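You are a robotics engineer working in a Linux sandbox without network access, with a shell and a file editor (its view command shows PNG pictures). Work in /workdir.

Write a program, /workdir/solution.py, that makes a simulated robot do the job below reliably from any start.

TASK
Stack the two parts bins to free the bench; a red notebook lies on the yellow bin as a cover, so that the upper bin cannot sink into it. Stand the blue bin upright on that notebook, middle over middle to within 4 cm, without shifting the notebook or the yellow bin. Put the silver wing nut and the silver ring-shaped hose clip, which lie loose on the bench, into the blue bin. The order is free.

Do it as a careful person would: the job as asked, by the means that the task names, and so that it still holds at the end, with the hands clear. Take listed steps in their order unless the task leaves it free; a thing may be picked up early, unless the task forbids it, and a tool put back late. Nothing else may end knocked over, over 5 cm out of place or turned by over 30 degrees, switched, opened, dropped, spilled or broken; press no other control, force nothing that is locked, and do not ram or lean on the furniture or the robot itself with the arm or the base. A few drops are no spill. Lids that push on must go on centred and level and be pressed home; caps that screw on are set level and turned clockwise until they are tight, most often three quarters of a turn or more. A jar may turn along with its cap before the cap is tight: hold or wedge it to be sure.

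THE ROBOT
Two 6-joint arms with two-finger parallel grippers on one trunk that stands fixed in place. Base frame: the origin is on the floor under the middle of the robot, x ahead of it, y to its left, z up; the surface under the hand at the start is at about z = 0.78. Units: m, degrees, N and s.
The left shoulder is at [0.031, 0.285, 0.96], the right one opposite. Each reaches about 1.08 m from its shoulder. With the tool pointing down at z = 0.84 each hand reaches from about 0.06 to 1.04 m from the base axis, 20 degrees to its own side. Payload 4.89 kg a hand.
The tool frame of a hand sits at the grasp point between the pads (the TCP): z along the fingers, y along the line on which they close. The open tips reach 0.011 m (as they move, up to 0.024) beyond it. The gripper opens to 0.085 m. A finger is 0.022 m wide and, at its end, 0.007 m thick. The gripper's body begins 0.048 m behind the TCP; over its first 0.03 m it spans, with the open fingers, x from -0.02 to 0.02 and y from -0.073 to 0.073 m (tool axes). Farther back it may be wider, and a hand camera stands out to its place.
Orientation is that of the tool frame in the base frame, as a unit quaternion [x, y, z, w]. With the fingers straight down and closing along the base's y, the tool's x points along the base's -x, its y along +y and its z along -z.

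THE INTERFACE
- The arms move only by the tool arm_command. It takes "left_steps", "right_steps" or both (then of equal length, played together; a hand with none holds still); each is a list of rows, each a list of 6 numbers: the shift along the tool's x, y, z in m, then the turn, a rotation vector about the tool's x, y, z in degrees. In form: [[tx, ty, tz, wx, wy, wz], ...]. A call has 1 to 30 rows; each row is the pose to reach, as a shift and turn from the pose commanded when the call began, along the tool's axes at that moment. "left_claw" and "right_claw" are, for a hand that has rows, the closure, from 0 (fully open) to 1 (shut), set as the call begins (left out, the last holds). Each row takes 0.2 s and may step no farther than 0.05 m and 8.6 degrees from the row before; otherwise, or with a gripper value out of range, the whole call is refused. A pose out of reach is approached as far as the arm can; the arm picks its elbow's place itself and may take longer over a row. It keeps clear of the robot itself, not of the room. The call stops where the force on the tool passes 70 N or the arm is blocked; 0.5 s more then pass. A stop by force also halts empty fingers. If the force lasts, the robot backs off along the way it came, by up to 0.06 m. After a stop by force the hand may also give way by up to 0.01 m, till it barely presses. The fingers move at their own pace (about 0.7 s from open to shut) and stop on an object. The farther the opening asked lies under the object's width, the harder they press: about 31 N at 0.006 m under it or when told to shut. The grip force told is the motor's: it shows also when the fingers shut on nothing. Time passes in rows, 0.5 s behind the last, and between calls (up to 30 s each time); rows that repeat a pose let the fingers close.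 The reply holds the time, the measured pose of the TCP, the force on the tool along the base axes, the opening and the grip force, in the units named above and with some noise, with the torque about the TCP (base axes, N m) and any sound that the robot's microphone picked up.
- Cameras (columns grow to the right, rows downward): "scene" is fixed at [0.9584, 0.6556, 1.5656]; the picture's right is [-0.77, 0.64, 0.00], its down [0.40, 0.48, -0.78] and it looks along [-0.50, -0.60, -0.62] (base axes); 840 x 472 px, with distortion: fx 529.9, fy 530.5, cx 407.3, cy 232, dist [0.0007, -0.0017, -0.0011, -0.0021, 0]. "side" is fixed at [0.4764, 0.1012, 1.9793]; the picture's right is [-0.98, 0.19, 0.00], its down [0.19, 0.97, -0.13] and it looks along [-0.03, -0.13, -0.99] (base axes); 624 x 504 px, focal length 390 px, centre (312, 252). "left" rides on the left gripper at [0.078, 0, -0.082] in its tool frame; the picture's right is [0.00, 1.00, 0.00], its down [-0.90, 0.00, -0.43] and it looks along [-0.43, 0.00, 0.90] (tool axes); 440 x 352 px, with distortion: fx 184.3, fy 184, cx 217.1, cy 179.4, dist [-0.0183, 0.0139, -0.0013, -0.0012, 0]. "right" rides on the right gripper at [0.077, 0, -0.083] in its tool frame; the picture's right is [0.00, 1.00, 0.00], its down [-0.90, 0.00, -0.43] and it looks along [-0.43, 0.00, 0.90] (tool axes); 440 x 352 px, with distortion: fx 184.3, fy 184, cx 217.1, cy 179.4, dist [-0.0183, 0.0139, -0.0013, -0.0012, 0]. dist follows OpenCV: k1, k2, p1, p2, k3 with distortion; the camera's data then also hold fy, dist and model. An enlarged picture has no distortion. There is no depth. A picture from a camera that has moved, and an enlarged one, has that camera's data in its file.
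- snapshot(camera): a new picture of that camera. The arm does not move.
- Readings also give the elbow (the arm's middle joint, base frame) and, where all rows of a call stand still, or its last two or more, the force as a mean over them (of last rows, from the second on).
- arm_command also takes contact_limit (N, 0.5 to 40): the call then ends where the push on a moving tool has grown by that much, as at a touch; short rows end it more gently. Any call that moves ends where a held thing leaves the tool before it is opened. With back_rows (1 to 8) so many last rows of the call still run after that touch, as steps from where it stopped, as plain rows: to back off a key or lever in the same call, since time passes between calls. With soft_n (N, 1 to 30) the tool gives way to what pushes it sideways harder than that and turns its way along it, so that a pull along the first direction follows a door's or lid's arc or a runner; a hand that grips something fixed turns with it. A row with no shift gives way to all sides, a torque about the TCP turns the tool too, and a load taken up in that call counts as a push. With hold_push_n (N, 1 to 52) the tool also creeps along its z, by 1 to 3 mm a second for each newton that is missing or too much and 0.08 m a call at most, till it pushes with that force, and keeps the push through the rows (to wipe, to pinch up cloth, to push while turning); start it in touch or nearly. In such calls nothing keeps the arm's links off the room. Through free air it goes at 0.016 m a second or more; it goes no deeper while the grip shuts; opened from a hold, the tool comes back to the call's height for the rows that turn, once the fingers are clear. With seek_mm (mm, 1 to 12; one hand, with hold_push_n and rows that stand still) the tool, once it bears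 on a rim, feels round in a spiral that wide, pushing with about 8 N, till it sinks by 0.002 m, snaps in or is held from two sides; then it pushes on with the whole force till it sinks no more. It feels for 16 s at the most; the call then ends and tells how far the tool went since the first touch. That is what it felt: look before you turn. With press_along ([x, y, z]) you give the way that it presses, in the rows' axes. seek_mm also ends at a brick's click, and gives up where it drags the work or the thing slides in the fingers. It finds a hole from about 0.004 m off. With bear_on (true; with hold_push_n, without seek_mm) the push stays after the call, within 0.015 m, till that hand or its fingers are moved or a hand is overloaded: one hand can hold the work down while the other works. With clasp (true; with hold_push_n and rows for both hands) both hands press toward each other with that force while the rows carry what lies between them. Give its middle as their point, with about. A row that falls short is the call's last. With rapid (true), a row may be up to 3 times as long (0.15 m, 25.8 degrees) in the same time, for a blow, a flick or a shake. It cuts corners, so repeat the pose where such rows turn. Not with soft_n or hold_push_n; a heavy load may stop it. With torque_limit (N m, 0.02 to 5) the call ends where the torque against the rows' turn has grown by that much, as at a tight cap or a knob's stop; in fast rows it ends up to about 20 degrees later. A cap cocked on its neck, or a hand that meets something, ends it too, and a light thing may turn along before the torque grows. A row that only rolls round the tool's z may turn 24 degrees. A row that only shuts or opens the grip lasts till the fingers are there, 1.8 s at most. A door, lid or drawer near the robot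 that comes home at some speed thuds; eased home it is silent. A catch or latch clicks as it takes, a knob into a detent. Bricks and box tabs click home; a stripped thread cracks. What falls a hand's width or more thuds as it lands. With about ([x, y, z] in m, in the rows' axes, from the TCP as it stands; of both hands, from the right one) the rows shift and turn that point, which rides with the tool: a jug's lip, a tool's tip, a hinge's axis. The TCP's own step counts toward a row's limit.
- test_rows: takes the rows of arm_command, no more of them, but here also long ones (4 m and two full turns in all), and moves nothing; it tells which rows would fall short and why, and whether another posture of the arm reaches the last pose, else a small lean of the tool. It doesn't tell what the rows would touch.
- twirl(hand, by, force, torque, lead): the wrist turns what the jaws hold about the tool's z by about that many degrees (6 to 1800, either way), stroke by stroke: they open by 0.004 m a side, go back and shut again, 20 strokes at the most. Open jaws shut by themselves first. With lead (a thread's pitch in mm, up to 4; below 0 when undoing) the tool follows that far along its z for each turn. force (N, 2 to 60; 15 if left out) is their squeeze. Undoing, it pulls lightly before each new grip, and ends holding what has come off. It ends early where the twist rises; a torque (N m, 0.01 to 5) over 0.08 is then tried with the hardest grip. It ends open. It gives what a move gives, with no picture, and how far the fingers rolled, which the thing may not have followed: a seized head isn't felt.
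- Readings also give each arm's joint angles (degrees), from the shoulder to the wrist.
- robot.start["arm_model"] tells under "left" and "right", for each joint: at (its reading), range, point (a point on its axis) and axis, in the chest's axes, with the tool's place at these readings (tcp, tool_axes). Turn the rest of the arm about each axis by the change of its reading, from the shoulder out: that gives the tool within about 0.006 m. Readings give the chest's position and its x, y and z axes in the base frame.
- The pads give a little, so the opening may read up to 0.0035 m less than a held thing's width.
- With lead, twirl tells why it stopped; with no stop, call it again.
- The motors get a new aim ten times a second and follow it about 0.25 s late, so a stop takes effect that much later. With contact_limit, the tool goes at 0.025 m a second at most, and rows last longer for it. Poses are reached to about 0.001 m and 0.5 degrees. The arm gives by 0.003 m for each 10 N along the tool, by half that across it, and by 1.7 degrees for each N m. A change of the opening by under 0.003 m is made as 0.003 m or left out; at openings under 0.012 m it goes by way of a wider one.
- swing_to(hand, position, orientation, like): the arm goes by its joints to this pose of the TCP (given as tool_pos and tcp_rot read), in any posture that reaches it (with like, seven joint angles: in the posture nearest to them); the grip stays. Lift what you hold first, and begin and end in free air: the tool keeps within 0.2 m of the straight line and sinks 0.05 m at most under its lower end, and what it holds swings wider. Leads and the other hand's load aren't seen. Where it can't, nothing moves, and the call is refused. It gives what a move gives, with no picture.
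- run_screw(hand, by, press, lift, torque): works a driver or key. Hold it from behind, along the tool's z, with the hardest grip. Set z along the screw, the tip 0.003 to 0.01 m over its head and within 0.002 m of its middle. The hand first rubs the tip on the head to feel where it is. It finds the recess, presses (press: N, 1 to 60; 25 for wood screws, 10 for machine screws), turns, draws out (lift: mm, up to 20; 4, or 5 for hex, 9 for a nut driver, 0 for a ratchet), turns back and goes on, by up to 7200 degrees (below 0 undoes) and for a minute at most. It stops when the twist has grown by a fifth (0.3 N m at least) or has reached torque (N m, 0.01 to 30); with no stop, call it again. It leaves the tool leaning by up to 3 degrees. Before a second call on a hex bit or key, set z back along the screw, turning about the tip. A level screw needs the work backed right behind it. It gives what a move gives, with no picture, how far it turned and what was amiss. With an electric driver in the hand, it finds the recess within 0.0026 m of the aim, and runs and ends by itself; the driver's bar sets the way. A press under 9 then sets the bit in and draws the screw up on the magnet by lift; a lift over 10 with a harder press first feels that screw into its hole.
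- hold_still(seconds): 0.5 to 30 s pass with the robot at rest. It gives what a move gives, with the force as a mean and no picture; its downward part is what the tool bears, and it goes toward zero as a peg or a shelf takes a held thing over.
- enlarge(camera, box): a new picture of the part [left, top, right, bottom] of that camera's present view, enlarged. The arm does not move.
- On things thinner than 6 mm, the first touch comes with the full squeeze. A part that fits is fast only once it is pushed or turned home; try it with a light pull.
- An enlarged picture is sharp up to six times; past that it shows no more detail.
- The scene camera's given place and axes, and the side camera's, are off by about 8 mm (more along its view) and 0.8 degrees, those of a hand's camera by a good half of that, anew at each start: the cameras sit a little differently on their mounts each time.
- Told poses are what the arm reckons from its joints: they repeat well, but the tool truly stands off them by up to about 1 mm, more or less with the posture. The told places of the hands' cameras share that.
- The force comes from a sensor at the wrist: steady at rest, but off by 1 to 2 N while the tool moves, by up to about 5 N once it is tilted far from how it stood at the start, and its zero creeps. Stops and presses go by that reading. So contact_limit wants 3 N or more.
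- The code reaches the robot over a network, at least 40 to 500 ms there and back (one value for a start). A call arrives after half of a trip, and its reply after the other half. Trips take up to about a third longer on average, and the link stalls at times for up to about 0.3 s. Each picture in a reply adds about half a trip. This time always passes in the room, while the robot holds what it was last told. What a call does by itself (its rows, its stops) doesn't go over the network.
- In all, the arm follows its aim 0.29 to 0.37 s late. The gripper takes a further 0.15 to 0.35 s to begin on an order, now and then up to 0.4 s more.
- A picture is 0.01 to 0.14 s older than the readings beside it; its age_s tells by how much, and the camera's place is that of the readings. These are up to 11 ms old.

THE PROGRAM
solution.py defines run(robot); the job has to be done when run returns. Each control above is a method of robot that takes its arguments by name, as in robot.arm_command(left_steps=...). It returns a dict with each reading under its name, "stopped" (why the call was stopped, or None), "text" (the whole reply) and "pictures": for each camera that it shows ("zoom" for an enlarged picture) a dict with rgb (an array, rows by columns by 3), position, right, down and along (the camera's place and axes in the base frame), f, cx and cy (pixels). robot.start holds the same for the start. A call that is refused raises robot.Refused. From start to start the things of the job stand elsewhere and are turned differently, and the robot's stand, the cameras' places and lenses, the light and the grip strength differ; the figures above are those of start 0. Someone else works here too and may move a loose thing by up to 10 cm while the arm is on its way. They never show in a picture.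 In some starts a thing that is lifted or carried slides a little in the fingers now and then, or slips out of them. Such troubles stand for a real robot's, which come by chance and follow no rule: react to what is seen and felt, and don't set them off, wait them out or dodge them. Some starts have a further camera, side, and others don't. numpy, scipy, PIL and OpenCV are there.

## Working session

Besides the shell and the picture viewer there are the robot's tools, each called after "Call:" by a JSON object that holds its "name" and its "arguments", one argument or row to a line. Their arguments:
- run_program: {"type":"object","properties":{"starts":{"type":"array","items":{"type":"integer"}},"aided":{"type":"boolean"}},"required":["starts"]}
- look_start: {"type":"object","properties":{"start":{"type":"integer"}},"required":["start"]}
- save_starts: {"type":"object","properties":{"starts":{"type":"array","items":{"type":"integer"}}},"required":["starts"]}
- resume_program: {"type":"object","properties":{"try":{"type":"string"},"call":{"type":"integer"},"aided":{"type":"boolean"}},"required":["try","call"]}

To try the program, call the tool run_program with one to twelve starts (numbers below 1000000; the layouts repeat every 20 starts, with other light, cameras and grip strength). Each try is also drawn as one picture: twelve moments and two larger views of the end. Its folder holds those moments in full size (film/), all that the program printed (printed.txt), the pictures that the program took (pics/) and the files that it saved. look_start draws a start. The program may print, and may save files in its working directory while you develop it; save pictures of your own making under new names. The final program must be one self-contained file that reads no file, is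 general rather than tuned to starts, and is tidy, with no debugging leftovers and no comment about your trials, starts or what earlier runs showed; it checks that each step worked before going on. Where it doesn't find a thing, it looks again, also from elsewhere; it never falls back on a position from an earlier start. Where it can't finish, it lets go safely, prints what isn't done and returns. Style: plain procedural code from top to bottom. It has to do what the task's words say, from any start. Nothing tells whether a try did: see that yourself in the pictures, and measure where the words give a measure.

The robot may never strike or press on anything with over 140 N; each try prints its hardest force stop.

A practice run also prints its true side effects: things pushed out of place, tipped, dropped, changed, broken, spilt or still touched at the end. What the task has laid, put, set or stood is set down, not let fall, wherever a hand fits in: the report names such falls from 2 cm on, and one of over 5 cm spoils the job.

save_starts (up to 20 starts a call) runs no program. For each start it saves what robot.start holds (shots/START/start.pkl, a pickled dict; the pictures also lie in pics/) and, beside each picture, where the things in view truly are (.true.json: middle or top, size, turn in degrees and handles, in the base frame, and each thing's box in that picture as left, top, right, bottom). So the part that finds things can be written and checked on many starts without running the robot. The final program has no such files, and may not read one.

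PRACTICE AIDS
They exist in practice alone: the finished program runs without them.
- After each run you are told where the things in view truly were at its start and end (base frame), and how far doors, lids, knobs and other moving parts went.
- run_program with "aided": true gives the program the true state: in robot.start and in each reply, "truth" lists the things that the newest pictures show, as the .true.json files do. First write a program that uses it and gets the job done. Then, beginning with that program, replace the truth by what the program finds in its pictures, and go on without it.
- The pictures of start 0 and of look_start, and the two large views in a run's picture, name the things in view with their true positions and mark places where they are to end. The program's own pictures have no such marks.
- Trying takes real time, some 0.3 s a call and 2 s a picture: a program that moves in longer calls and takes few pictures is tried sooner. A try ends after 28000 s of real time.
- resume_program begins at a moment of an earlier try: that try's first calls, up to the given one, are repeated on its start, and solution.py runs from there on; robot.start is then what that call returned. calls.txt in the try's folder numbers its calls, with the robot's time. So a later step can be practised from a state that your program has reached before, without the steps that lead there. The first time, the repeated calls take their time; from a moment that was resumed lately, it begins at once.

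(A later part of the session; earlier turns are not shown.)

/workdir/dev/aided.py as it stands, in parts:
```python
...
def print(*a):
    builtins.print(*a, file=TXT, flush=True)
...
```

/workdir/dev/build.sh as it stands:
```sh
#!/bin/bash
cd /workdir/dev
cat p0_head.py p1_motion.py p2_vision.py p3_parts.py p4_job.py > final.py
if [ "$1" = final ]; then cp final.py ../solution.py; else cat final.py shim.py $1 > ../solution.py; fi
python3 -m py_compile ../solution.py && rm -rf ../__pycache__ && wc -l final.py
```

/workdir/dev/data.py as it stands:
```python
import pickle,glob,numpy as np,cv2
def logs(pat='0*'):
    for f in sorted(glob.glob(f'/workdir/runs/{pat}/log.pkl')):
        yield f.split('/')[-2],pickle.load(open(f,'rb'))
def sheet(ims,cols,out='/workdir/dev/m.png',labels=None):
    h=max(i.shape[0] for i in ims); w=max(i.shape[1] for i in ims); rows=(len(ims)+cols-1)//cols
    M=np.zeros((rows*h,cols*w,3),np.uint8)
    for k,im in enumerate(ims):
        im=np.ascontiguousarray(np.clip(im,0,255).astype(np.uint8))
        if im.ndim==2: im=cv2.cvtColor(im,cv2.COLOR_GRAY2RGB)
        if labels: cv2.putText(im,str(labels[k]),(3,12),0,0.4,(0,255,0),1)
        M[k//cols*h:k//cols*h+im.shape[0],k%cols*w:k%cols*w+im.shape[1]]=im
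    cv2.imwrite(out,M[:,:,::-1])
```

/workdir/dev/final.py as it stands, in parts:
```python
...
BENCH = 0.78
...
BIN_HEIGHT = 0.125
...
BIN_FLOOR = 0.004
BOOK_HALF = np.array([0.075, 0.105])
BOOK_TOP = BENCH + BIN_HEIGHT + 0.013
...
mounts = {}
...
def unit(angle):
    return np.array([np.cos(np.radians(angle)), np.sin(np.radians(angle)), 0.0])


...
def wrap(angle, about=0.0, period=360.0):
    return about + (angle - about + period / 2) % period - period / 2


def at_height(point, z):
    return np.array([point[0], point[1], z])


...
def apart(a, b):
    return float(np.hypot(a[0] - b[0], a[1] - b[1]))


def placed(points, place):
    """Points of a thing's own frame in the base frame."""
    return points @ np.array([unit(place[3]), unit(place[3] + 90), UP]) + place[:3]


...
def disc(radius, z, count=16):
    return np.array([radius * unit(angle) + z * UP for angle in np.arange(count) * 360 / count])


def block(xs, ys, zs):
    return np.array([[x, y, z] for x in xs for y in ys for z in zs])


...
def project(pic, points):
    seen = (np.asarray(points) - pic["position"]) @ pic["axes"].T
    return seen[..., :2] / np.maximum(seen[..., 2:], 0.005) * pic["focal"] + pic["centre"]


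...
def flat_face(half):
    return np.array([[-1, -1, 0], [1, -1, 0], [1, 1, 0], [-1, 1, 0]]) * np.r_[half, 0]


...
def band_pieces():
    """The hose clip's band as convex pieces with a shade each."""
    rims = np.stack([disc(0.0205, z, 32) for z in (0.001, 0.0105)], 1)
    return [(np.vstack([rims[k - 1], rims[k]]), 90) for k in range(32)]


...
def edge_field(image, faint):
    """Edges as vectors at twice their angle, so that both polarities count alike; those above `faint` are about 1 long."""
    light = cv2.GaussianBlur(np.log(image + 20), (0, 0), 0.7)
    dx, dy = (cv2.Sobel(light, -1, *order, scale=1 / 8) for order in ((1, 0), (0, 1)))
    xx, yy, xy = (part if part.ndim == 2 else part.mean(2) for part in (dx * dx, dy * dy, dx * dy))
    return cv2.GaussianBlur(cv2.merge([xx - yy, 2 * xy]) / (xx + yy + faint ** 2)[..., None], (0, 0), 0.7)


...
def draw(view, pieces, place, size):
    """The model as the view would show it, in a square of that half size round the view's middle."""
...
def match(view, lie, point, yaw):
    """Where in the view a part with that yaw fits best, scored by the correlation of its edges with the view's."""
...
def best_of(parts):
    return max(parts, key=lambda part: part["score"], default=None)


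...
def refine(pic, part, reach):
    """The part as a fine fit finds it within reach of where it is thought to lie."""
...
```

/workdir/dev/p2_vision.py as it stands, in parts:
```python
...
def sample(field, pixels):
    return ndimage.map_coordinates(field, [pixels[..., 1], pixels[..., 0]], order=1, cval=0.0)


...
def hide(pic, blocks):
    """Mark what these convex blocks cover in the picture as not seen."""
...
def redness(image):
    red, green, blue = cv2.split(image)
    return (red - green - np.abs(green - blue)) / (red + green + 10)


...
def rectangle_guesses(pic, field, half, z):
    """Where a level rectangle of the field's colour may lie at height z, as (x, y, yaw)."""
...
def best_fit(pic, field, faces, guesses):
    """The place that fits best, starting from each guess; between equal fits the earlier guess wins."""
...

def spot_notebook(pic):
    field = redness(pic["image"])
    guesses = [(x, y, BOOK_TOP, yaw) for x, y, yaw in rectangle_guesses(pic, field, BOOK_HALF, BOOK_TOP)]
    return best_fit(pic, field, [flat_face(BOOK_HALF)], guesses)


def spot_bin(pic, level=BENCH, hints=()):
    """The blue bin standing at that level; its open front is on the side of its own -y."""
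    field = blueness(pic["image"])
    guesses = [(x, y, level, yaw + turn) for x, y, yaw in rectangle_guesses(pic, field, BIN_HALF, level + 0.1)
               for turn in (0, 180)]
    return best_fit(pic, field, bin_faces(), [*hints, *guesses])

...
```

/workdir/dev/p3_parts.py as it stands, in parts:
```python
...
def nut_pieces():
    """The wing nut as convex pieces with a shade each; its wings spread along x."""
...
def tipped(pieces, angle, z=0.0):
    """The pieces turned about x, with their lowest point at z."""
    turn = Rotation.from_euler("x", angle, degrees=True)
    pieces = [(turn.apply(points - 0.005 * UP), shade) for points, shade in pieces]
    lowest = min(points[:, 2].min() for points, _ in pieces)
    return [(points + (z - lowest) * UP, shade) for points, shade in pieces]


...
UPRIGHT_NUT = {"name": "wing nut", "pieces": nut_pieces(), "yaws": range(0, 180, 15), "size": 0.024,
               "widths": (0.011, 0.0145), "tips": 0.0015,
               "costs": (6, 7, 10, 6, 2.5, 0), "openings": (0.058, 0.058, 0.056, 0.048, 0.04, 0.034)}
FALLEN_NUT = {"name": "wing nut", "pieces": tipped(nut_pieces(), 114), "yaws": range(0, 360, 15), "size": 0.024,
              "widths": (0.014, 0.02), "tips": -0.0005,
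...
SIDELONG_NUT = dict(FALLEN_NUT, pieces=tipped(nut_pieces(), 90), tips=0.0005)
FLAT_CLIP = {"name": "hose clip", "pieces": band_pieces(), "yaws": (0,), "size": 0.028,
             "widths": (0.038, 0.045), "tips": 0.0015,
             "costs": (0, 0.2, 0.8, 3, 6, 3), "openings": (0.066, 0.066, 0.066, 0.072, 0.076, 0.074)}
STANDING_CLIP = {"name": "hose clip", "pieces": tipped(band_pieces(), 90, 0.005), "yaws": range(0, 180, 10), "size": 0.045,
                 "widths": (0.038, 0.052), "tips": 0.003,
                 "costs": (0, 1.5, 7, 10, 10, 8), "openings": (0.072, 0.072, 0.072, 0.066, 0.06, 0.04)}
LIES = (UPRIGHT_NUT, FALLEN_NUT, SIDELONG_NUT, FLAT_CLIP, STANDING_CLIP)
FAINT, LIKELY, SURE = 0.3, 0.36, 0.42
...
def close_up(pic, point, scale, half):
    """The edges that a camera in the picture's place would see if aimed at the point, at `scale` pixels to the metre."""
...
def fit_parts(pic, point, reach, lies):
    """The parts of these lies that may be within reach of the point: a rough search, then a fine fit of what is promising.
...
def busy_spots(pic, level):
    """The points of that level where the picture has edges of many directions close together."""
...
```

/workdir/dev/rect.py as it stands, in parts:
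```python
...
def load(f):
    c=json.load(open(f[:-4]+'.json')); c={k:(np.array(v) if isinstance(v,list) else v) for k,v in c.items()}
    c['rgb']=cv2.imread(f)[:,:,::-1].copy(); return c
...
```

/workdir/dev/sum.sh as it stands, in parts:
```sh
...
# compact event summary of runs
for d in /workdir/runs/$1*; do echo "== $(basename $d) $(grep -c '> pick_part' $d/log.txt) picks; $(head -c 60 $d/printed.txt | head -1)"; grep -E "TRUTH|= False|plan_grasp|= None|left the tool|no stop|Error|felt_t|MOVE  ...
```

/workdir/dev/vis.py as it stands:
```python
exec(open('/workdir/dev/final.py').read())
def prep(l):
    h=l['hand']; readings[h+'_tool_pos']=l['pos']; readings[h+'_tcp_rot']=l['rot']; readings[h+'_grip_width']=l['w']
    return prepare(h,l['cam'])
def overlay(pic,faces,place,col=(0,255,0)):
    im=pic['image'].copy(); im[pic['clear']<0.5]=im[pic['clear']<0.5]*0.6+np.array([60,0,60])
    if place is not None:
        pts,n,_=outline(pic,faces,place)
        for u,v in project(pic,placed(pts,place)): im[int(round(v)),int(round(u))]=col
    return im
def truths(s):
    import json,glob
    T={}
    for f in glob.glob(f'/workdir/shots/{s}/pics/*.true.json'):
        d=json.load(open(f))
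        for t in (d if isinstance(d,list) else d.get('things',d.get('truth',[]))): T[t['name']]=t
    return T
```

View /workdir/dev/m.png

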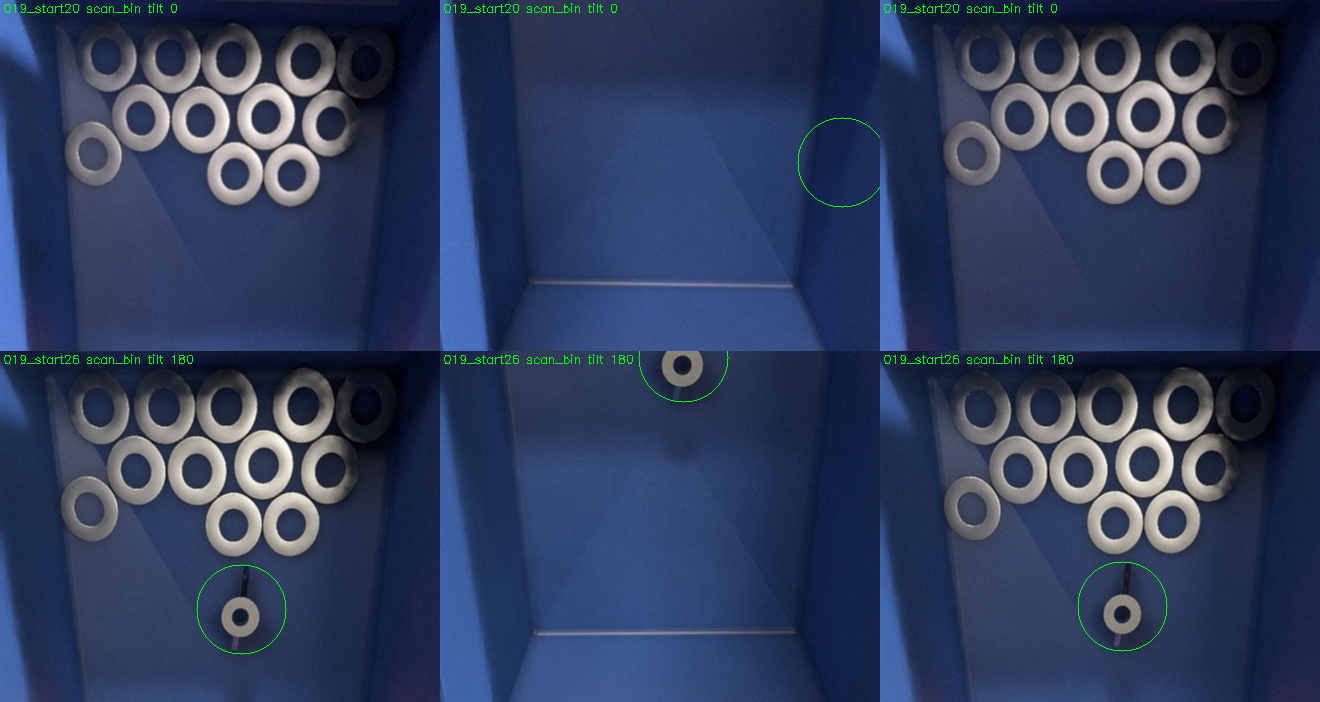

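```bash
cd /workdir/dev && cat > t25.py <<'EOF'
from data import *
exec(open('vis.py').read())
ims=[];lab=[]
for name,L in list(logs('019_start20'))+list(logs('019_start21')):
    mounts.clear(); n=0;m=0
    for l in L:
        if 'dist' in l['cam'] and l['w']<0.084: continue
        pic=prep(l); t=l['truth'].get('wing nut')
        if l['tag']=='find_notebook/look':
            nb=l['truth']['notebook']; pl=np.r_[nb['centre'][:2],BOOK_TOP,90]; im=cv2.resize(pic['image'],None,fx=3,fy=3,interpolation=cv2.INTER_CUBIC)
            cv2.polylines(im,[np.int32(project(pic,placed(flat_face(BOOK_HALF),pl))*3+1)],True,(0,255,0),1); p=np.int32(project(pic,pl[:3])*3)
            ims.append(im[max(p[1]-264,0):p[1]+264,p[0]-220:p[0]+220]); lab.append(name); print(nb)
        if 'dist' in l['cam'] or not t or t['centre'][2]<0.9 or 'scan_bench' not in l['tag'] or n>=1 or name[-2:]!='20': continue
        p=project(pic,np.array(t['centre']))
        if 30<p[0]<410 and 30<p[1]<320:
            im=pic['image'].copy(); cv2.circle(im,(int(p[0]),int(p[1])),45,(0,255,0),1); ims.append(im); lab.append('ledge'); n+=1
sheet(ims,3,labels=lab)
EOF
python3 t25.py
```

```text
{'name': 'notebook', 'centre': [0.63, 0.05, 0.911], 'size': [0.155, 0.21, 0.013], 'yaw': -90.0, 'tilt': 0, 'foot_top_z': [0.905, 0.918]}
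{'name': 'notebook', 'centre': [0.63, 0.05, 0.911], 'size': [0.155, 0.21, 0.013], 'yaw': -90.0, 'tilt': 0, 'foot_top_z': [0.905, 0.918]}
```

View /workdir/dev/m.png

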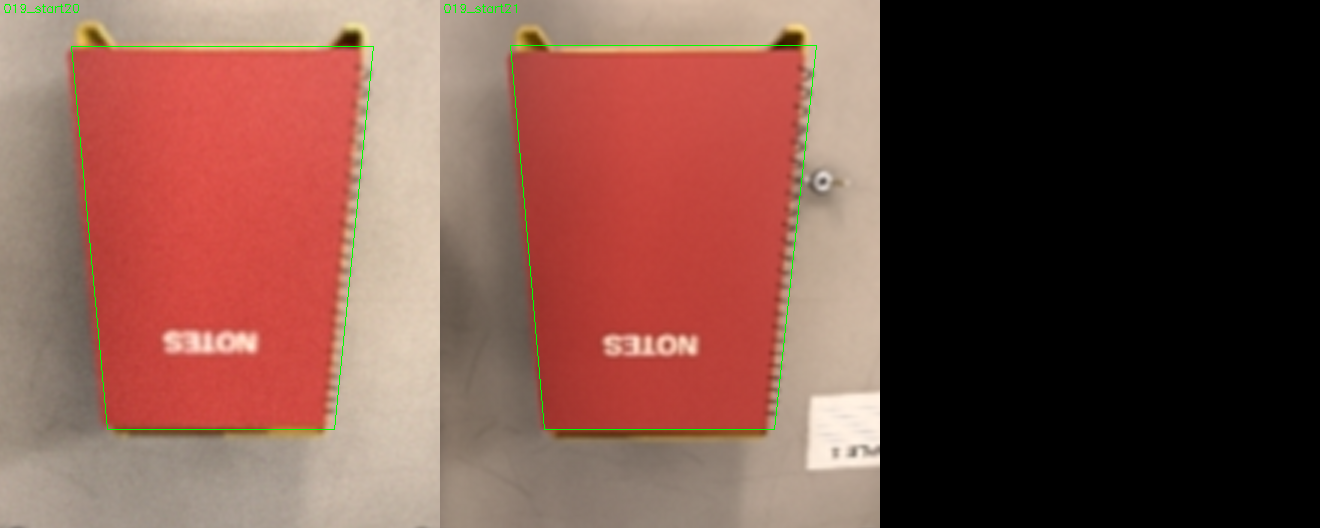

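```bash
cd /workdir/dev && python3 - <<'EOF'
s=open('p3_parts.py').read()
s=s.replace('''FALLEN_NUT = {''','''INVERTED_NUT = dict(UPRIGHT_NUT, pieces=tipped(nut_pieces(), 180))
FALLEN_NUT = {''')
s=s.replace('LIES = (UPRIGHT_NUT, FALLEN_NUT, SIDELONG_NUT, FLAT_CLIP, STANDING_CLIP)','LIES = (UPRIGHT_NUT, FALLEN_NUT, SIDELONG_NUT, INVERTED_NUT, FLAT_CLIP, STANDING_CLIP)')
open('p3_parts.py','w').write(s)
s=open('p2_vision.py').read()
s=s.replace('''def spot_notebook(pic):
    field = redness(pic["image"])
    guesses = [(x, y, BOOK_TOP, yaw) for x, y, yaw in rectangle_guesses(pic, field, BOOK_HALF, BOOK_TOP)]
    return best_fit(pic, field, [flat_face(BOOK_HALF)], guesses)
''','''def spot_notebook(pic):
    """The notebook: its red cover, and the spiral that sticks out along the more ragged of the two long edges."""
    field = redness(pic["image"])
    guesses = [(x, y, BOOK_TOP, yaw) for x, y, yaw in rectangle_guesses(pic, field, BOOK_HALF, BOOK_TOP)]
    cover = best_fit(pic, field, [flat_face(BOOK_HALF)], guesses)
    if cover is None:
        return None
    strip = block(np.linspace(0.069, 0.077, 5), np.linspace(-0.09, 0.09, 61), (0,))
    side = max((1, -1), key=lambda side: np.abs(np.diff(
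        sample(pic["image"][..., 1], project(pic, placed(side * strip, cover))).reshape(5, -1))).mean())
    return np.r_[placed([side * 0.004, 0, 0], cover), cover[3]]
''')
open('p2_vision.py','w').write(s)
EOF
./build.sh
cat > t26.py <<'EOF'
from data import *
exec(open('vis.py').read())
out=[]
for name,L in list(logs('016*'))+list(logs('017*'))+list(logs('019*')):
    mounts.clear()
    for l in L:
        if 'dist' in l['cam'] and l['w']<0.084: continue
        pic=prep(l)
        if l['tag']=='find_notebook/look':
            p=spot_notebook(pic); out.append('%s %s'%(name[9:],np.round(1000*(p[:2]-l['truth']['notebook']['centre'][:2])).astype(int))); break
print(*out,sep='; ')
EOF
python3 t26.py
cat > t17.py <<'EOF'
# all candidates of all distinct scan pictures (raw scores)
from data import *
import sys,time
exec(open('vis.py').read())
vetted=lambda pic,part:part
C=[];seen=set();t0=time.time()
for pat in sys.argv[2:]:
  for name,L in logs(pat):
    mounts.clear()
    for l in L:
        if 'dist' in l['cam'] and l['w']<0.084: continue
        tag=l['tag'].split('/')[-1]
        if 'dist' in l['cam']:
            if len(mounts.get(l['hand'],{'views':[]})['views'])<10: prep(l)
            continue
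        if tag not in('scan_bench','scan_bin'): continue
        pic=prep(l)
        T=l['truth']; key=(name,tuple(np.round(pic['position']/0.05).astype(int)),tuple(np.round(pic['axes'][2]*5).astype(int)),tuple(np.round(pic['centre']/100).astype(int)),tuple(np.round(T.get('wing nut',{'centre':[0]})['centre'],2)))
        if key in seen: continue
        seen.add(key); z=BENCH if tag=='scan_bench' else BOOK_TOP+BIN_FLOOR; nb=T['notebook']['centre']
        if tag=='scan_bench':
            st=np.r_[nb[:2],BOOK_TOP,90]; hide(pic,[placed(block((-0.068, 0.068), (-0.11, 0.11), (BENCH - BOOK_TOP, BIN_HEIGHT)), st)])
        parts=[p for point in busy_spots(pic,z) if point[0]<nb[0]+0.25 for p in fit_parts(pic,point,0.026,LIES)]
        for k,lie in enumerate(LIES):
          for part in distinct(p for p in parts if p['lie'] is lie):
            t=T.get(part['lie']['name']); ok=bool(t) and apart(t['centre'],part['place'])<0.018 and abs(t['centre'][2]-z)<0.03
            if part['score']<0.3: continue
            view=close_up(pic,part['place'][:3],2200,lie['size']+0.007); view['edges']=np.float16(view['edges']); del view['energy']
            p=project(pic,part['place'][:3]); s=pic['focal'][0]/np.linalg.norm(part['place'][:3]-pic['position'])*0.035
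            C.append(dict(name=name,key=key,tag=tag,lie=k,place=part['place'],rel=part['place'][:2]-nb[:2],score=part['score'],ok=ok,tilt=t and t['tilt'],view=view,pix=p,crop=np.uint8(cv2.resize(cv2.getRectSubPix(pic['image'],(int(2*s),int(2*s)),(float(p[0]),float(p[1]))),(110,110)))))
print(len(seen),len(C),sum(c['ok'] for c in C),time.time()-t0)
pickle.dump(C,open(sys.argv[1],'wb'))
EOF
(python3 t17.py c1.pkl '010_start6' '014*' '015*' '016*' '017*' > c1.txt 2>&1 & python3 t17.py c2.pkl '019*' > c2.txt 2>&1; wait); cat c1.txt c2.txt
```

```text
1033 final.py
10 [3 0]; 11 [2 0]; 6 [ 1 -1]; 8 [1 1]; 11 [2 0]; 13 [1 2]; 14 [0 0]; 15 [4 1]; 16 [1 0]; 17 [3 0]; 18 [1 0]; 19 [3 2]; 17 [3 0]; 20 [ 1 -1]; 21 [2 0]; 22 [2 0]; 23 [ 3 -1]; 24 [1 0]; 25 [ 2 -1]; 26 [0 0]; 27 [-2 -2]; 28 [2 1]; 29 [3 0]; 30 [ 2 -1]
230 1497 178 536.0723407268524
227 1175 128 437.2491526603699
```

```bash
cd /workdir/dev && cat > t22.py <<'EOF'
from data import *
exec(open('vis.py').read())
C=pickle.load(open('c1.pkl','rb'))+pickle.load(open('c2.pkl','rb'))
def feats(c):
    view,lie,place=c['view'],LIES[c['lie']],c['place']; V=np.float32(view['edges'])
    drawn=draw(view,lie['pieces'],place,view['centre'][0]); E=edge_field(drawn,0.04)
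    own,met=(E*E).sum(2),(E*V).sum(2)
    d=project(view,place[:3]+0.01*unit(place[3]))-view['centre']; along=np.argwhere(own>0.02)[:,::-1]@d
    ends=min(met[own>0.02][e].sum()/own[own>0.02][e].sum() for e in (along<np.quantile(along,.27),along>np.quantile(along,.73)))
    ring=np.abs(ndimage.distance_transform_edt(drawn>250)/2200-0.008)<0.004
    iso=np.linalg.norm(V[ring],axis=1).mean()
    return dict(ends=ends,iso=iso,busy=iso-np.linalg.norm(V[ring].mean(0)))
for c in C: c.update(feats(c)); del c['view']
pickle.dump(C,open('feat.pkl','wb'))
EOF
python3 t22.py; cat > t27.py <<'EOF'
from data import *
C=pickle.load(open('feat.pkl','rb'))
C=[c for c in C if 25<c['pix'][0]<415 and 25<c['pix'][1]<327 or not c['ok']]
want={0:0,114:1,90:2,180:3}
def groups(f,sel):
    G={}
    for c in C:
        if sel(c) and c['ok']: G.setdefault(c['key'],[]).append(c)
    return [max(g,key=f) for g in G.values()]
for lab,f in (('raw',lambda c:c['score']),('now',lambda c:.75*c['score']+.25*c['ends']-.3*c['iso']),('busy.3',lambda c:.75*c['score']+.25*c['ends']-.3*c['busy']),('busy.5',lambda c:.75*c['score']+.25*c['ends']-.5*c['busy']),('e.15 b.5',lambda c:.85*c['score']+.15*c['ends']-.5*c['busy'])):
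    for nm,sel in (('nut',lambda c:c['lie']<4),('clip',lambda c:c['lie']>3)):
        B=groups(f,sel); T=sorted(map(f,B)); F=sorted((f(c) for c in C if sel(c) and not c['ok'] and c['tag']=='scan_bench' and c['rel'][0]<0.22),reverse=True); G=sorted((f(c) for c in C if sel(c) and not c['ok'] and c['tag']=='scan_bin'),reverse=True)
        print(lab,nm,len(T),np.round(T[:8],2),'med',round(np.median(T),2),'| F',np.round(F[:8],2),'| bin',np.round(G[:3],2), 'wrong lie',sum(want.get(c['tilt'],c['lie'])!=c['lie'] for c in B) if nm=='nut' else '')
f=lambda c:.75*c['score']+.25*c['ends']-.3*c['iso']
print([(c['name'],c['tilt'],c['lie'],round(f(c),2)) for c in groups(f,lambda c:c['lie']<4) if want.get(c['tilt'],c['lie'])!=c['lie'] or c['tilt']==180])
F=sorted((c for c in C if not c['ok'] and c['rel'][0]<0.22),key=lambda c:-f(c))[:36]; T=sorted(groups(f,lambda c:c['lie']<4),key=f)[:12]
sheet([c['crop'] for c in F+T],12,labels=['%d %.2f %.2f'%(c['lie'],f(c),c['rel'][0]) for c in F+T])
EOF
python3 t27.py
```

```text
raw nut 64 [0.41 0.43 0.45 0.49 0.51 0.51 0.51 0.52] med 0.63 | F [0.52 0.51 0.51 0.51 0.5  0.5  0.48 0.48] | bin [0.44 0.42 0.39] wrong lie 1
raw clip 78 [0.48 0.51 0.52 0.53 0.53 0.53 0.54 0.57] med 0.69 | F [0.48 0.47 0.47 0.46 0.46 0.46 0.46 0.45] | bin [0.34 0.33 0.33] wrong lie 
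now nut 64 [0.29 0.38 0.43 0.45 0.45 0.46 0.47 0.48] med 0.55 | F [0.49 0.49 0.48 0.48 0.47 0.47 0.46 0.45] | bin [0.31 0.31 0.29] wrong lie 1
now clip 78 [0.35 0.41 0.42 0.42 0.43 0.46 0.46 0.48] med 0.62 | F [0.37 0.37 0.35 0.35 0.35 0.34 0.34 0.34] | bin [0.25 0.24 0.23] wrong lie 
busy.3 nut 64 [0.3  0.43 0.43 0.45 0.45 0.47 0.48 0.48] med 0.57 | F [0.51 0.51 0.5  0.49 0.49 0.49 0.48 0.47] | bin [0.33 0.32 0.32] wrong lie 1
busy.3 clip 78 [0.35 0.42 0.43 0.43 0.43 0.47 0.47 0.49] med 0.63 | F [0.39 0.38 0.36 0.35 0.35 0.35 0.35 0.34] | bin [0.27 0.26 0.25] wrong lie 
busy.5 nut 64 [0.29 0.42 0.43 0.43 0.44 0.45 0.47 0.47] med 0.55 | F [0.5  0.5  0.49 0.49 0.48 0.48 0.47 0.46] | bin [0.28 0.27 0.27] wrong lie 1
busy.5 clip 78 [0.31 0.38 0.39 0.39 0.4  0.43 0.44 0.45] med 0.6 | F [0.37 0.36 0.34 0.33 0.33 0.33 0.33 0.32] | bin [0.25 0.24 0.23] wrong lie 
e.15 b.5 nut 64 [0.33 0.42 0.42 0.45 0.46 0.47 0.47 0.48] med 0.58 | F [0.47 0.47 0.47 0.46 0.45 0.45 0.43 0.43] | bin [0.28 0.28 0.27] wrong lie 1
e.15 b.5 clip 78 [0.34 0.4  0.41 0.41 0.41 0.45 0.45 0.45] med 0.61 | F [0.4  0.39 0.37 0.36 0.36 0.36 0.36 0.36] | bin [0.27 0.26 0.25] wrong lie 
[('017_start18', 0, 3, np.float32(0.29)), ('019_start26', 180, 3, np.float32(0.61))]
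```

View /workdir/dev/m.png

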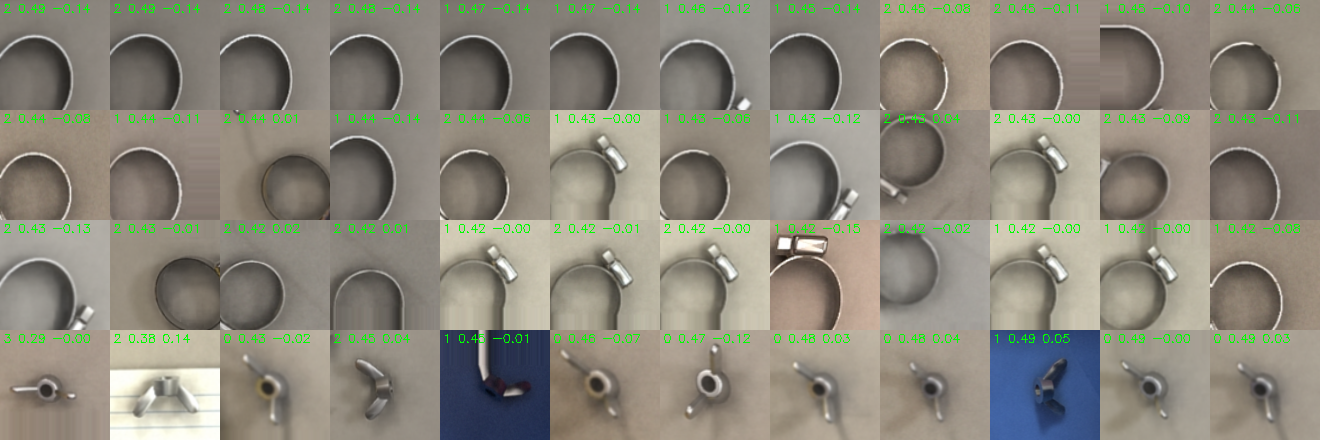

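```bash
cd /workdir/dev && python3 - <<'EOF'
s=open('t27.py').read()
s=s.replace("want={","""f0=lambda c:.75*c['score']+.25*c['ends']-.3*c['iso']
K={}
for c in C:
    if c['ok'] and c['lie']>3: K.setdefault(c['key'],[]).append(c)
C=[c for c in C if c['ok'] or not any(apart(c['place'],k['place'])<0.035 and f0(k)>f0(c) for k in K.get(c['key'],[]))]
want={""",1)
s=s.replace("C=[c for c in C if 25<c['pix'][0]<415 and 25<c['pix'][1]<327 or not c['ok']]\n","exec(open('vis.py').read())\n").replace("want={","C=[c for c in C if 25<c['pix'][0]<415 and 25<c['pix'][1]<327 or not c['ok']]\nwant={",1)
open('t27.py','w').write(s)
EOF
python3 t27.py | grep -v clip
```

```text
raw nut 64 [0.41 0.43 0.45 0.49 0.51 0.51 0.51 0.52] med 0.63 | F [0.52 0.51 0.51 0.51 0.5  0.5  0.48 0.48] | bin [0.44 0.42 0.39] wrong lie 1
now nut 64 [0.29 0.38 0.43 0.45 0.45 0.46 0.47 0.48] med 0.55 | F [0.45 0.43 0.43 0.42 0.42 0.42 0.42 0.41] | bin [0.31 0.31 0.29] wrong lie 1
busy.3 nut 64 [0.3  0.43 0.43 0.45 0.45 0.47 0.48 0.48] med 0.57 | F [0.46 0.45 0.44 0.44 0.44 0.44 0.44 0.43] | bin [0.33 0.32 0.32] wrong lie 1
busy.5 nut 64 [0.29 0.42 0.43 0.43 0.44 0.45 0.47 0.47] med 0.55 | F [0.44 0.43 0.42 0.42 0.42 0.41 0.41 0.41] | bin [0.28 0.27 0.27] wrong lie 1
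e.15 b.5 nut 64 [0.33 0.42 0.42 0.45 0.46 0.47 0.47 0.48] med 0.58 | F [0.42 0.42 0.42 0.42 0.42 0.41 0.41 0.41] | bin [0.28 0.28 0.27] wrong lie 1
[('017_start18', 0, 3, np.float32(0.29)), ('019_start26', 180, 3, np.float32(0.61))]
```

View /workdir/dev/m.png

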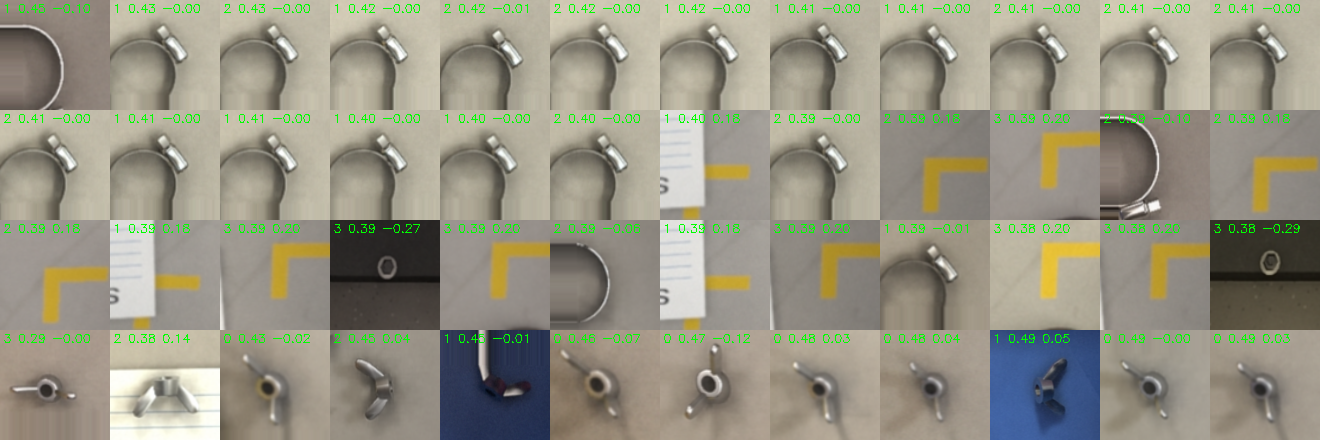

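```bash
cd /workdir/dev && cat > t28.py <<'EOF'
from data import *
exec(open('vis.py').read())
C=pickle.load(open('feat.pkl','rb'))
clips={}
for c in C:
    if c['ok'] and c['lie']>3: clips.setdefault(c['name'],[]).append(c['place'])
C=[c for c in C if (c['ok'] or not any(apart(c['place'],p)<0.035 for p in clips.get(c['name'],[]))) and 35<c['pix'][0]<405 and 35<c['pix'][1]<317]
def groups(f,sel):
    G={}
    for c in C:
        if sel(c) and c['ok']: G.setdefault(c['key'],[]).append(c)
    return [max(g,key=f) for g in G.values()]
for a,b,k in ((.25,.3,'iso'),(.25,.5,'busy'),(.2,.5,'busy'),(.15,.5,'busy'),(.2,.7,'busy'),(.2,.3,'busy'),(.15,.7,'busy')):
    f=lambda c:(1-a)*c['score']+a*c['ends']-b*c[k]
    for nm,sel in (('nut',lambda c:c['lie']<4),('clip',lambda c:c['lie']>3)):
        T=sorted(map(f,groups(f,sel))); F=sorted((f(c) for c in C if sel(c) and not c['ok'] and c['tag']=='scan_bench' and abs(c['rel'][0])<0.2),reverse=True); G=sorted((f(c) for c in C if sel(c) and not c['ok'] and c['tag']=='scan_bin'),reverse=True)
        print(a,b,k,nm,np.round(T[:7],2),round(np.median(T),2),'| F',np.round(F[:6],2),'| bin',np.round(G[:2],2))
EOF
python3 t28.py
```

```text
0.25 0.3 iso nut [0.27 0.38 0.43 0.45 0.46 0.47 0.48] 0.55 | F [0.4  0.39 0.39 0.39 0.39 0.39] | bin [0.31 0.31]
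0.25 0.3 iso clip [0.35 0.41 0.42 0.42 0.43 0.46 0.46] 0.62 | F [0.32 0.31 0.31 0.3  0.3  0.3 ] | bin [0.25 0.24]
0.25 0.5 busy nut [0.26 0.42 0.43 0.43 0.45 0.47 0.47] 0.55 | F [0.4  0.39 0.39 0.39 0.39 0.39] | bin [0.28 0.27]
0.25 0.5 busy clip [0.31 0.38 0.39 0.39 0.4  0.43 0.44] 0.59 | F [0.33 0.32 0.32 0.32 0.31 0.31] | bin [0.25 0.24]
0.2 0.5 busy nut [0.29 0.42 0.43 0.44 0.46 0.47 0.48] 0.56 | F [0.39 0.38 0.38 0.38 0.38 0.38] | bin [0.28 0.28]
0.2 0.5 busy clip [0.32 0.39 0.4  0.4  0.41 0.44 0.44] 0.6 | F [0.35 0.34 0.34 0.33 0.33 0.33] | bin [0.26 0.25]
0.15 0.5 busy nut [0.31 0.42 0.42 0.45 0.47 0.47 0.48] 0.58 | F [0.38 0.38 0.38 0.37 0.37 0.37] | bin [0.28 0.28]
0.15 0.5 busy clip [0.34 0.4  0.41 0.41 0.41 0.45 0.45] 0.6 | F [0.36 0.36 0.36 0.35 0.35 0.35] | bin [0.27 0.26]
0.2 0.7 busy nut [0.28 0.41 0.42 0.43 0.45 0.46 0.46] 0.55 | F [0.38 0.38 0.37 0.37 0.37 0.37] | bin [0.25 0.25]
0.2 0.7 busy clip [0.28 0.36 0.37 0.37 0.37 0.41 0.41] 0.57 | F [0.33 0.32 0.32 0.32 0.32 0.31] | bin [0.24 0.23]
0.2 0.3 busy nut [0.3  0.43 0.44 0.45 0.48 0.49 0.49] 0.58 | F [0.4  0.39 0.39 0.39 0.39 0.39] | bin [0.33 0.32]
0.2 0.3 busy clip [0.36 0.43 0.44 0.44 0.44 0.48 0.48] 0.63 | F [0.36 0.36 0.36 0.35 0.35 0.35] | bin [0.28 0.26]
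0.15 0.7 busy nut [0.3  0.41 0.41 0.44 0.45 0.46 0.46] 0.56 | F [0.38 0.37 0.37 0.37 0.37 0.37] | bin [0.25 0.25]
0.15 0.7 busy clip [0.3  0.37 0.38 0.38 0.38 0.42 0.42] 0.57 | F [0.35 0.34 0.34 0.34 0.33 0.33] | bin [0.25 0.24]
```

```bash
cd /workdir/dev && sed -n '/186.0/,$p' ../runs/019_start22/log.txt | grep -E "follow|set_fingers|plan_grasp|TRUTH" | sed -e 's/np.float64//g' -e 's/  */ /g' | cut -c1-100 | head -32 | paste - - ; grep -h -A4 "follow <hose" ../runs/01[679]*/log.txt | grep set_fingers | awk '{print $NF}' | sort | uniq -c | awk '{printf "%s:%s ",$2,$1}'; echo; grep -h -A4 "follow <wing" ../runs/01[679]*/log.txt | grep set_fingers | awk '{print $NF}' | sort | uniq -c | awk '{printf "%s:%s ",$2,$1}'
```

```text
 186.0 plan_grasp = ((-45 -5) 0.066 0)	 195.8 follow <hose3 0.64 [ 0.538 0.151 0.78 300. ] err 1.1>
 197.2 follow <hose3 0.65 [ 0.537 0.152 0.78 285. ] err 0.6>	 202.5 set_fingers = 0.0508
 206.2 set_fingers = 0.0708	 212.5 TRUTH hose clip [0.536, 0.173, 0.786] -54.0 0
 212.5 plan_grasp = ((-10 0) 0.066 0)	 226.5 follow <hose3 0.62 [ 0.54 0.175 0.78 320. ] err 1.1>
 228.0 follow <hose3 0.58 [ 0.54 0.175 0.78 310. ] err 1.1>	 232.7 set_fingers = 0.042
 235.6 set_fingers = 0	 239.7 TRUTH hose clip [0.544, 0.179, 0.786] -32.0 0
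 239.7 plan_grasp = ((-10 0) 0.066 0)	 252.6 follow <hose3 0.63 [ 0.546 0.182 0.78 330. ] err 0.3>
 254.1 follow <hose3 0.59 [ 0.546 0.182 0.78 325. ] err 0.3>	 259.2 set_fingers = 0.0513
 261.7 set_fingers = 0.0713	 267.2 TRUTH hose clip [0.545, 0.184, 0.786] -31.0 0
 267.2 plan_grasp = ((-10 0) 0.066 0)	 280.6 follow <hose3 0.63 [ 0.547 0.187 0.78 330. ] err 0.2>
 282.1 follow <hose3 0.60 [ 0.547 0.188 0.78 330. ] err 0.6>	 287.2 set_fingers = 0.0517
 289.7 set_fingers = 0.0724	 295.2 TRUTH hose clip [0.545, 0.189, 0.786] -29.0 0
 295.2 plan_grasp = ((-5 0) 0.066 0)	 310.0 follow <hose3 0.64 [ 0.548 0.192 0.78 310. ] err 0.9>
 311.5 follow <hose3 0.60 [ 0.547 0.193 0.78 335. ] err 0.8>	 316.6 set_fingers = 0.0513
 325.3 set_fingers = 0	 333.4 TRUTH hose clip [0.626, 0.167, 0.786] -154.0 0
 333.4 plan_grasp = ((-55 0) 0.066 0)	 347.8 follow <hose3 0.68 [ 0.627 0.162 0.78 210. ] err 1.9>
0:1 0.04:1 0.0408:1 0.0409:1 0.0411:1 0.0412:1 0.0413:1 0.0415:3 0.0416:6 0.0417:1 0.0419:2 0.042:15 0.0421:3 0.0422:1 0.0508:1 0.0513:2 0.0517:1 0.0669:1 0.0708:1 0.0713:1 0.0724:1 
0:2 0.0122:1 0.0123:12 0.0124:5 0.0125:13 0.0129:1 0.014:1 0.0173:1 0.034:1 0.0361:1 0.0376:1 0.0562:1 0.058:1 0.0583:1 
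```

```bash
cd /workdir/dev && grep -E "> pick_part left <hose" ../runs/019_start22/log.txt | sed -e 's/np.float64//g' -e 's/  */ /g' | cut -c1-110; cat > t29.py <<'EOF'
from data import *
exec(open('vis.py').read())
R=[];ims=[];lab=[]
for name,L in list(logs('016*'))+list(logs('017*'))+list(logs('019_start[123][123457890]')):
    if name.endswith('t20'): continue
    mounts.clear()
    for l in L:
        if 'dist' in l['cam']:
            if l['w']>0.084 and len(mounts.get(l['hand'],{'views':[]})['views'])<6: prep(l)
            continue
        t=l['truth'].get('hose clip'); tag=l['tag'].split('/')[-1]
        if not t or t['centre'][2]>0.8 or t['tilt']>5: continue
        pic=prep(l); c=at_height(np.array(t['centre'])+0.0035*unit(t['yaw']+90),BENCH); p=project(pic,c)
        if not(50<p[0]<390 and 50<p[1]<300): continue
        r=refine(pic,dict(lie=FLAT_CLIP,place=np.r_[c,0]),0.008)
        if r['score']<0.42: continue
        e=wrap(r['place'][3]-t['yaw']); R.append((tag,e,dict(pic=pic,place=r['place'],yaw=t['yaw'],tag=tag,name=name)))
        if abs(e)>20 and len(ims)<24:
            s=pic['focal'][0]/np.linalg.norm(c-pic['position'])*0.04
            ims.append(cv2.resize(cv2.getRectSubPix(pic['image'],(int(2*s),int(2*s)),(float(p[0]),float(p[1]))),(160,160))); lab.append('%s %d'%(tag[:6],e))
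for tag in set(r[0] for r in R):
    e=np.array([r[1] for r in R if r[0]==tag]); print(tag,len(e),'med',np.median(e),'>20:',(abs(e)>20).sum(),'>40:',(abs(e)>40).sum())
pickle.dump([r[2] for r in R],open('clipset.pkl','wb')); sheet(ims,8,labels=lab)
EOF
python3 t29.py
```

```text
 186.0 > pick_part left <hose3 0.43 [ 0.545 0.157 0.78 255. ] err 9.6> (-45 -5)
 212.5 > pick_part left <hose3 0.44 [ 0.547 0.18 0.78 260. ] err 9.3> (-10 0)
 239.7 > pick_part left <hose3 0.45 [ 0.553 0.188 0.78 260. ] err 9.1> (-10 0)
 267.2 > pick_part left <hose3 0.44 [ 0.554 0.192 0.78 260. ] err 8.8> (-10 0)
 295.2 > pick_part left <hose3 0.44 [ 0.554 0.198 0.78 265. ] err 9.3> (-5 0)
 333.4 > pick_part left <hose3 0.53 [ 0.629 0.159 0.78 205. ] err 4.9> (-55 0)
pick_part 83 med 1.0 >20: 5 >40: 4
look_closer 22 med -0.5 >20: 3 >40: 1
scan_bench 41 med -1.0 >20: 3 >40: 1
```

View /workdir/dev/m.png

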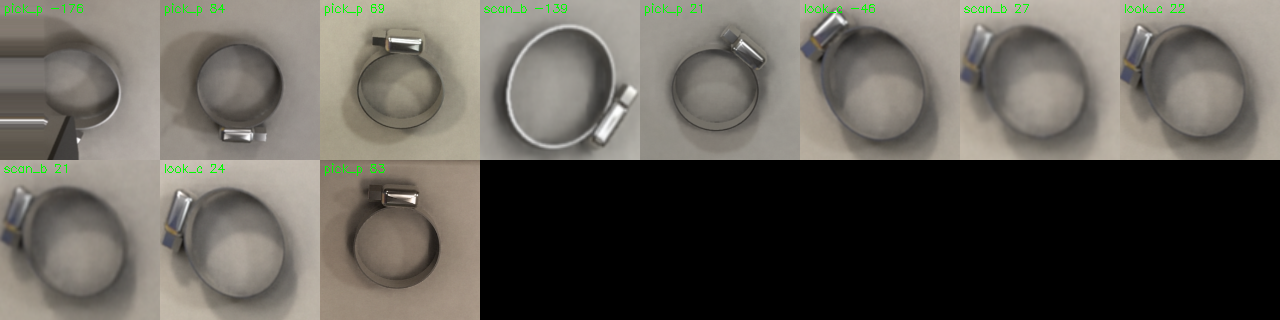

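```bash
cd /workdir/dev && cat > t30.py <<'EOF'
from data import *
import sys
exec(open('vis.py').read())
D=[d for d in pickle.load(open('clipset.pkl','rb'))]
def cyl(x0,x1,r,y,z): return np.vstack([disc(r,x,10)[:,[2,0,1]] for x in (x0,x1)])+[0,y,z]
def model(h0=-0.0075,h1=0.0075,r=0.0042,y=-0.0243,z=0.006,k1=0.014,kr=0.0036,sh=100,sk=100,sg=1,hl=0):
    p=band_pieces()+[(cyl(sg*h0,sg*h1,r,y,z),sh),(cyl(sg*(h1+0.001),sg*k1,kr,y,z),sk)]
    if hl: p.append((block((sg*(h0+.001),sg*(h1-.001)),(y-0.0015,y+0.0015),(z+r+0.001,)),hl))
    return p
def fine(pic,lie,c,yaw):
    view=close_up(pic,c,2200,lie['size']+0.003); part=dict(place=np.r_[c,yaw])
    for step in (8,4): part=best_of(match(view,lie,c,part['place'][3]+t) for t in (-step,0,step))
    return part
def test(pieces,D,full=False):
    lie=dict(FLAT_CLIP,pieces=pieces,size=0.033); out=[]
    for d in D:
        c=d['place'][:3]
        if full:
            view=close_up(d['pic'],c,1000,0.033+0.02); r=best_of(match(view,lie,c,y) for y in range(0,360,15)); r=fine(d['pic'],lie,r['place'][:3],r['place'][3])
        else: r=match(close_up(d['pic'],c,2200,0.039),lie,c,d['yaw'])
        out.append((r['score'],wrap(r['place'][3]-d['yaw']),1000*apart(r['place'],c)))
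    return np.array(out)
if __name__=='__main__':
    S=D[::3]
    print('band',test(band_pieces(),S)[:,0].mean())
    for sg in (1,-1): print(sg,test(model(sg=sg),S)[:,0].mean())
    P=dict(h0=-0.0075,h1=0.0075,r=0.0042,y=-0.0243,z=0.006,k1=0.014,kr=0.0036,sh=100,sk=100,hl=0)
    P['sg']=max((1,-1),key=lambda sg:test(model(sg=sg),S)[:,0].mean()); best=test(model(**P),S)[:,0].mean()
    for it in range(3):
        for k,st in dict(h0=.001,h1=.001,r=.0005,y=.0005,z=.001,k1=.001,kr=.0005,sh=40,sk=40).items():
            for s in (st,-st):
                Q=dict(P,**{k:P[k]+s}); v=test(model(**Q),S)[:,0].mean()
                if v>best+1e-4: P,best=Q,v; break
    print(P,best, 'hl',test(model(**dict(P,hl=200)),S)[:,0].mean())
    R=test(model(**P),D,True); print('yaw>20',(abs(R[:,1])>20).sum(),len(R),'low',np.round(np.sort(R[:,0])[:10],2),np.median(R[:,0]))
    print([(d['name'][9:],d['tag'][:4],*np.round(r,2)) for d,r in zip(D,R) if abs(r[1])>20 or r[2]>4])
EOF
time python3 t30.py | sed -e 's/np.float64//g'
```

```text
band 0.659714294939625
1 0.592941807240856
-1 0.5792291243465579
{'h0': -0.0075, 'h1': 0.0075, 'r': 0.0026999999999999997, 'y': -0.0248, 'z': 0.009000000000000001, 'k1': 0.014, 'kr': 0.0021, 'sh': 140, 'sk': 100, 'hl': 0, 'sg': 1} 0.6397827523095267 hl 0.6521093626411594
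yaw>20 88 146 low [0.42 0.44 0.45 0.46 0.46 0.47 0.48 0.48 0.48 0.49] 0.5917799472808838
[('10', 'scan', (0.6), (-76.0), (0.7)), ('10', 'pick', (0.59), (-43.0), (5.96)), ('10', 'pick', (0.45), (49.0), (6.12)), ('10', 'look', (0.58), (-68.0), (0.21)), ('10', 'pick', (0.56), (-60.0), (0.1)), ('10', 'pick', (0.54), (-37.0), (5.86)), ('6', 'pick', (0.59), (-75.0), (2.3)), ('6', 'pick', (0.5), (147.0), (5.75)), ('6', 'scan', (0.52), (-162.0), (5.98)), ('6', 'look', (0.53), (-64.0), (0.83)), ('6', 'pick', (0.59), (-61.0), (1.08)), ('6', 'pick', (0.61), (-1.0), (4.73)), ('6', 'look', (0.62), (-119.0), (0.18)), ('6', 'pick', (0.6), (-134.0), (2.29)), ('8', 'scan', (0.71), (-54.0), (0.0)), ('8', 'pick', (0.68), (148.0), (0.38)), ('8', 'pick', (0.62), (-166.0), (0.21)), ('8', 'look', (0.6), (173.0), (0.84)), ('8', 'pick', (0.54), (161.0), (0.55)), ('8', 'pick', (0.48), (-124.0), (0.45)), ('13', 'pick', (0.59), (-50.0), (5.66)), ('13', 'look', (0.66), (-175.0), (0.33)), ('13', 'look', (0.65), (-69.0), (0.71)), ('13', 'pick', (0.61), (-58.0), (0.73)), ('13', 'scan', (0.64), (-66.0), (0.25)), ('13', 'look', (0.62), (-133.0), (0.38)), ('13', 'pick', (0.63), (-129.0), (0.49)), ('13', 'pick', (0.56), (171.0), (0.95)), ('14', 'pick', (0.6), (-127.0), (0.13)), ('14', 'pick', (0.53), (155.0), (0.82)), ('15', 'pick', (0.61), (-122.0), (1.61)), ('15', 'scan', (0.74), (-52.0), (0.46)), ('15', 'pick', (0.63), (-44.0), (0.0)), ('15', 'pick', (0.58), (-70.0), (5.34)), ('16', 'pick', (0.54), (-72.0), (3.78)), ('16', 'look', (0.61), (-105.0), (0.45)), ('16', 'pick', (0.54), (52.0), (6.28)), ('16', 'pick', (0.57), (-61.0), (0.55)), ('17', 'scan', (0.57), (-60.0), (0.09)), ('17', 'scan', (0.48), (-57.0), (3.0)), ('17', 'look', (0.54), (-69.0), (0.9)), ('17', 'pick', (0.62), (153.0), (0.2)), ('18', 'pick',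 (0.55), (-58.0), (6.64)), ('18', 'pick', (0.55), (111.0), (5.59)), ('18', 'pick', (0.56), (-21.0), (1.83)), ('19', 'scan', (0.59), (-110.0), (0.21)), ('19', 'pick', (0.59), (169.0), (0.69)), ('17', 'scan', (0.44), (113.0), (14.66)), ('17', 'scan', (0.42), (124.0), (14.59)), ('21', 'pick', (0.58), (-38.0), (0.51)), ('21', 'pick', (0.53), (-58.0), (6.14)), ('22', 'scan', (0.5), (-78.0), (8.36)), ('22', 'scan', (0.51), (-70.0), (8.1)), ('22', 'scan', (0.47), (-29.0), (9.83)), ('22', 'scan', (0.5), (-78.0), (8.69)), ('22', 'look', (0.52), (-66.0), (10.0)), ('22', 'pick', (0.61), (117.0), (0.21)), ('22', 'pick', (0.49), (-75.0), (8.43)), ('22', 'scan', (0.54), (125.0), (8.27)), ('22', 'pick', (0.5), (99.0), (7.39)), ('22', 'pick', (0.48), (-122.0), (7.71)), ('22', 'scan', (0.54), (-100.0), (8.29)), ('22', 'look', (0.55), (-92.0), (8.26)), ('22', 'pick', (0.6), (92.0), (0.27)), ('22', 'pick', (0.46), (69.0), (4.52)), ('22', 'scan', (0.51), (133.0), (8.23)), ('22', 'look', (0.55), (-93.0), (8.25)), ('22', 'pick', (0.61), (76.0), (0.34)), ('22', 'pick', (0.56), (88.0), (0.18)), ('22', 'scan', (0.52), (-95.0), (7.94)), ('22', 'look', (0.51), (-1.0), (7.52)), ('22', 'pick', (0.58), (149.0), (0.27)), ('22', 'pick', (0.58), (86.0), (0.2)), ('22', 'look', (0.58), (-142.0), (0.09)), ('22', 'pick', (0.63), (-154.0), (0.28)), ('22', 'pick', (0.57), (169.0), (0.94)), ('23', 'scan', (0.67), (70.0), (0.29)), ('25', 'pick', (0.55), (10.0), (5.44)), ('25', 'pick', (0.57), (-58.0), (0.42)), ('27', 'scan', (0.59), (-128.0), (5.79)), ('27', 'scan', (0.58), (-120.0), (5.6)), ('27', 'scan', (0.58), (-117.0), (6.29)), ('27', 'scan', (0.58), (-117.0), (6.3)), ('27', 'scan', (0.58), (-113.0), (6.25)), ('28', 'scan', (0.71), (-66.0), (0.09)), ('28', 'pick', (0.69), (164.0), (0.38)), ('30', 'scan', (0.65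), (-50.0), (0.58)), ('30', 'scan', (0.64), (-50.0), (0.67)), ('30', 'scan', (0.66), (-50.0), (0.26)), ('30', 'pick', (0.59), (-47.0), (5.62)), ('30', 'pick', (0.63), (-140.0), (0.42))]
real	0m58.782s
user	0m58.361s
sys	0m0.297s
```

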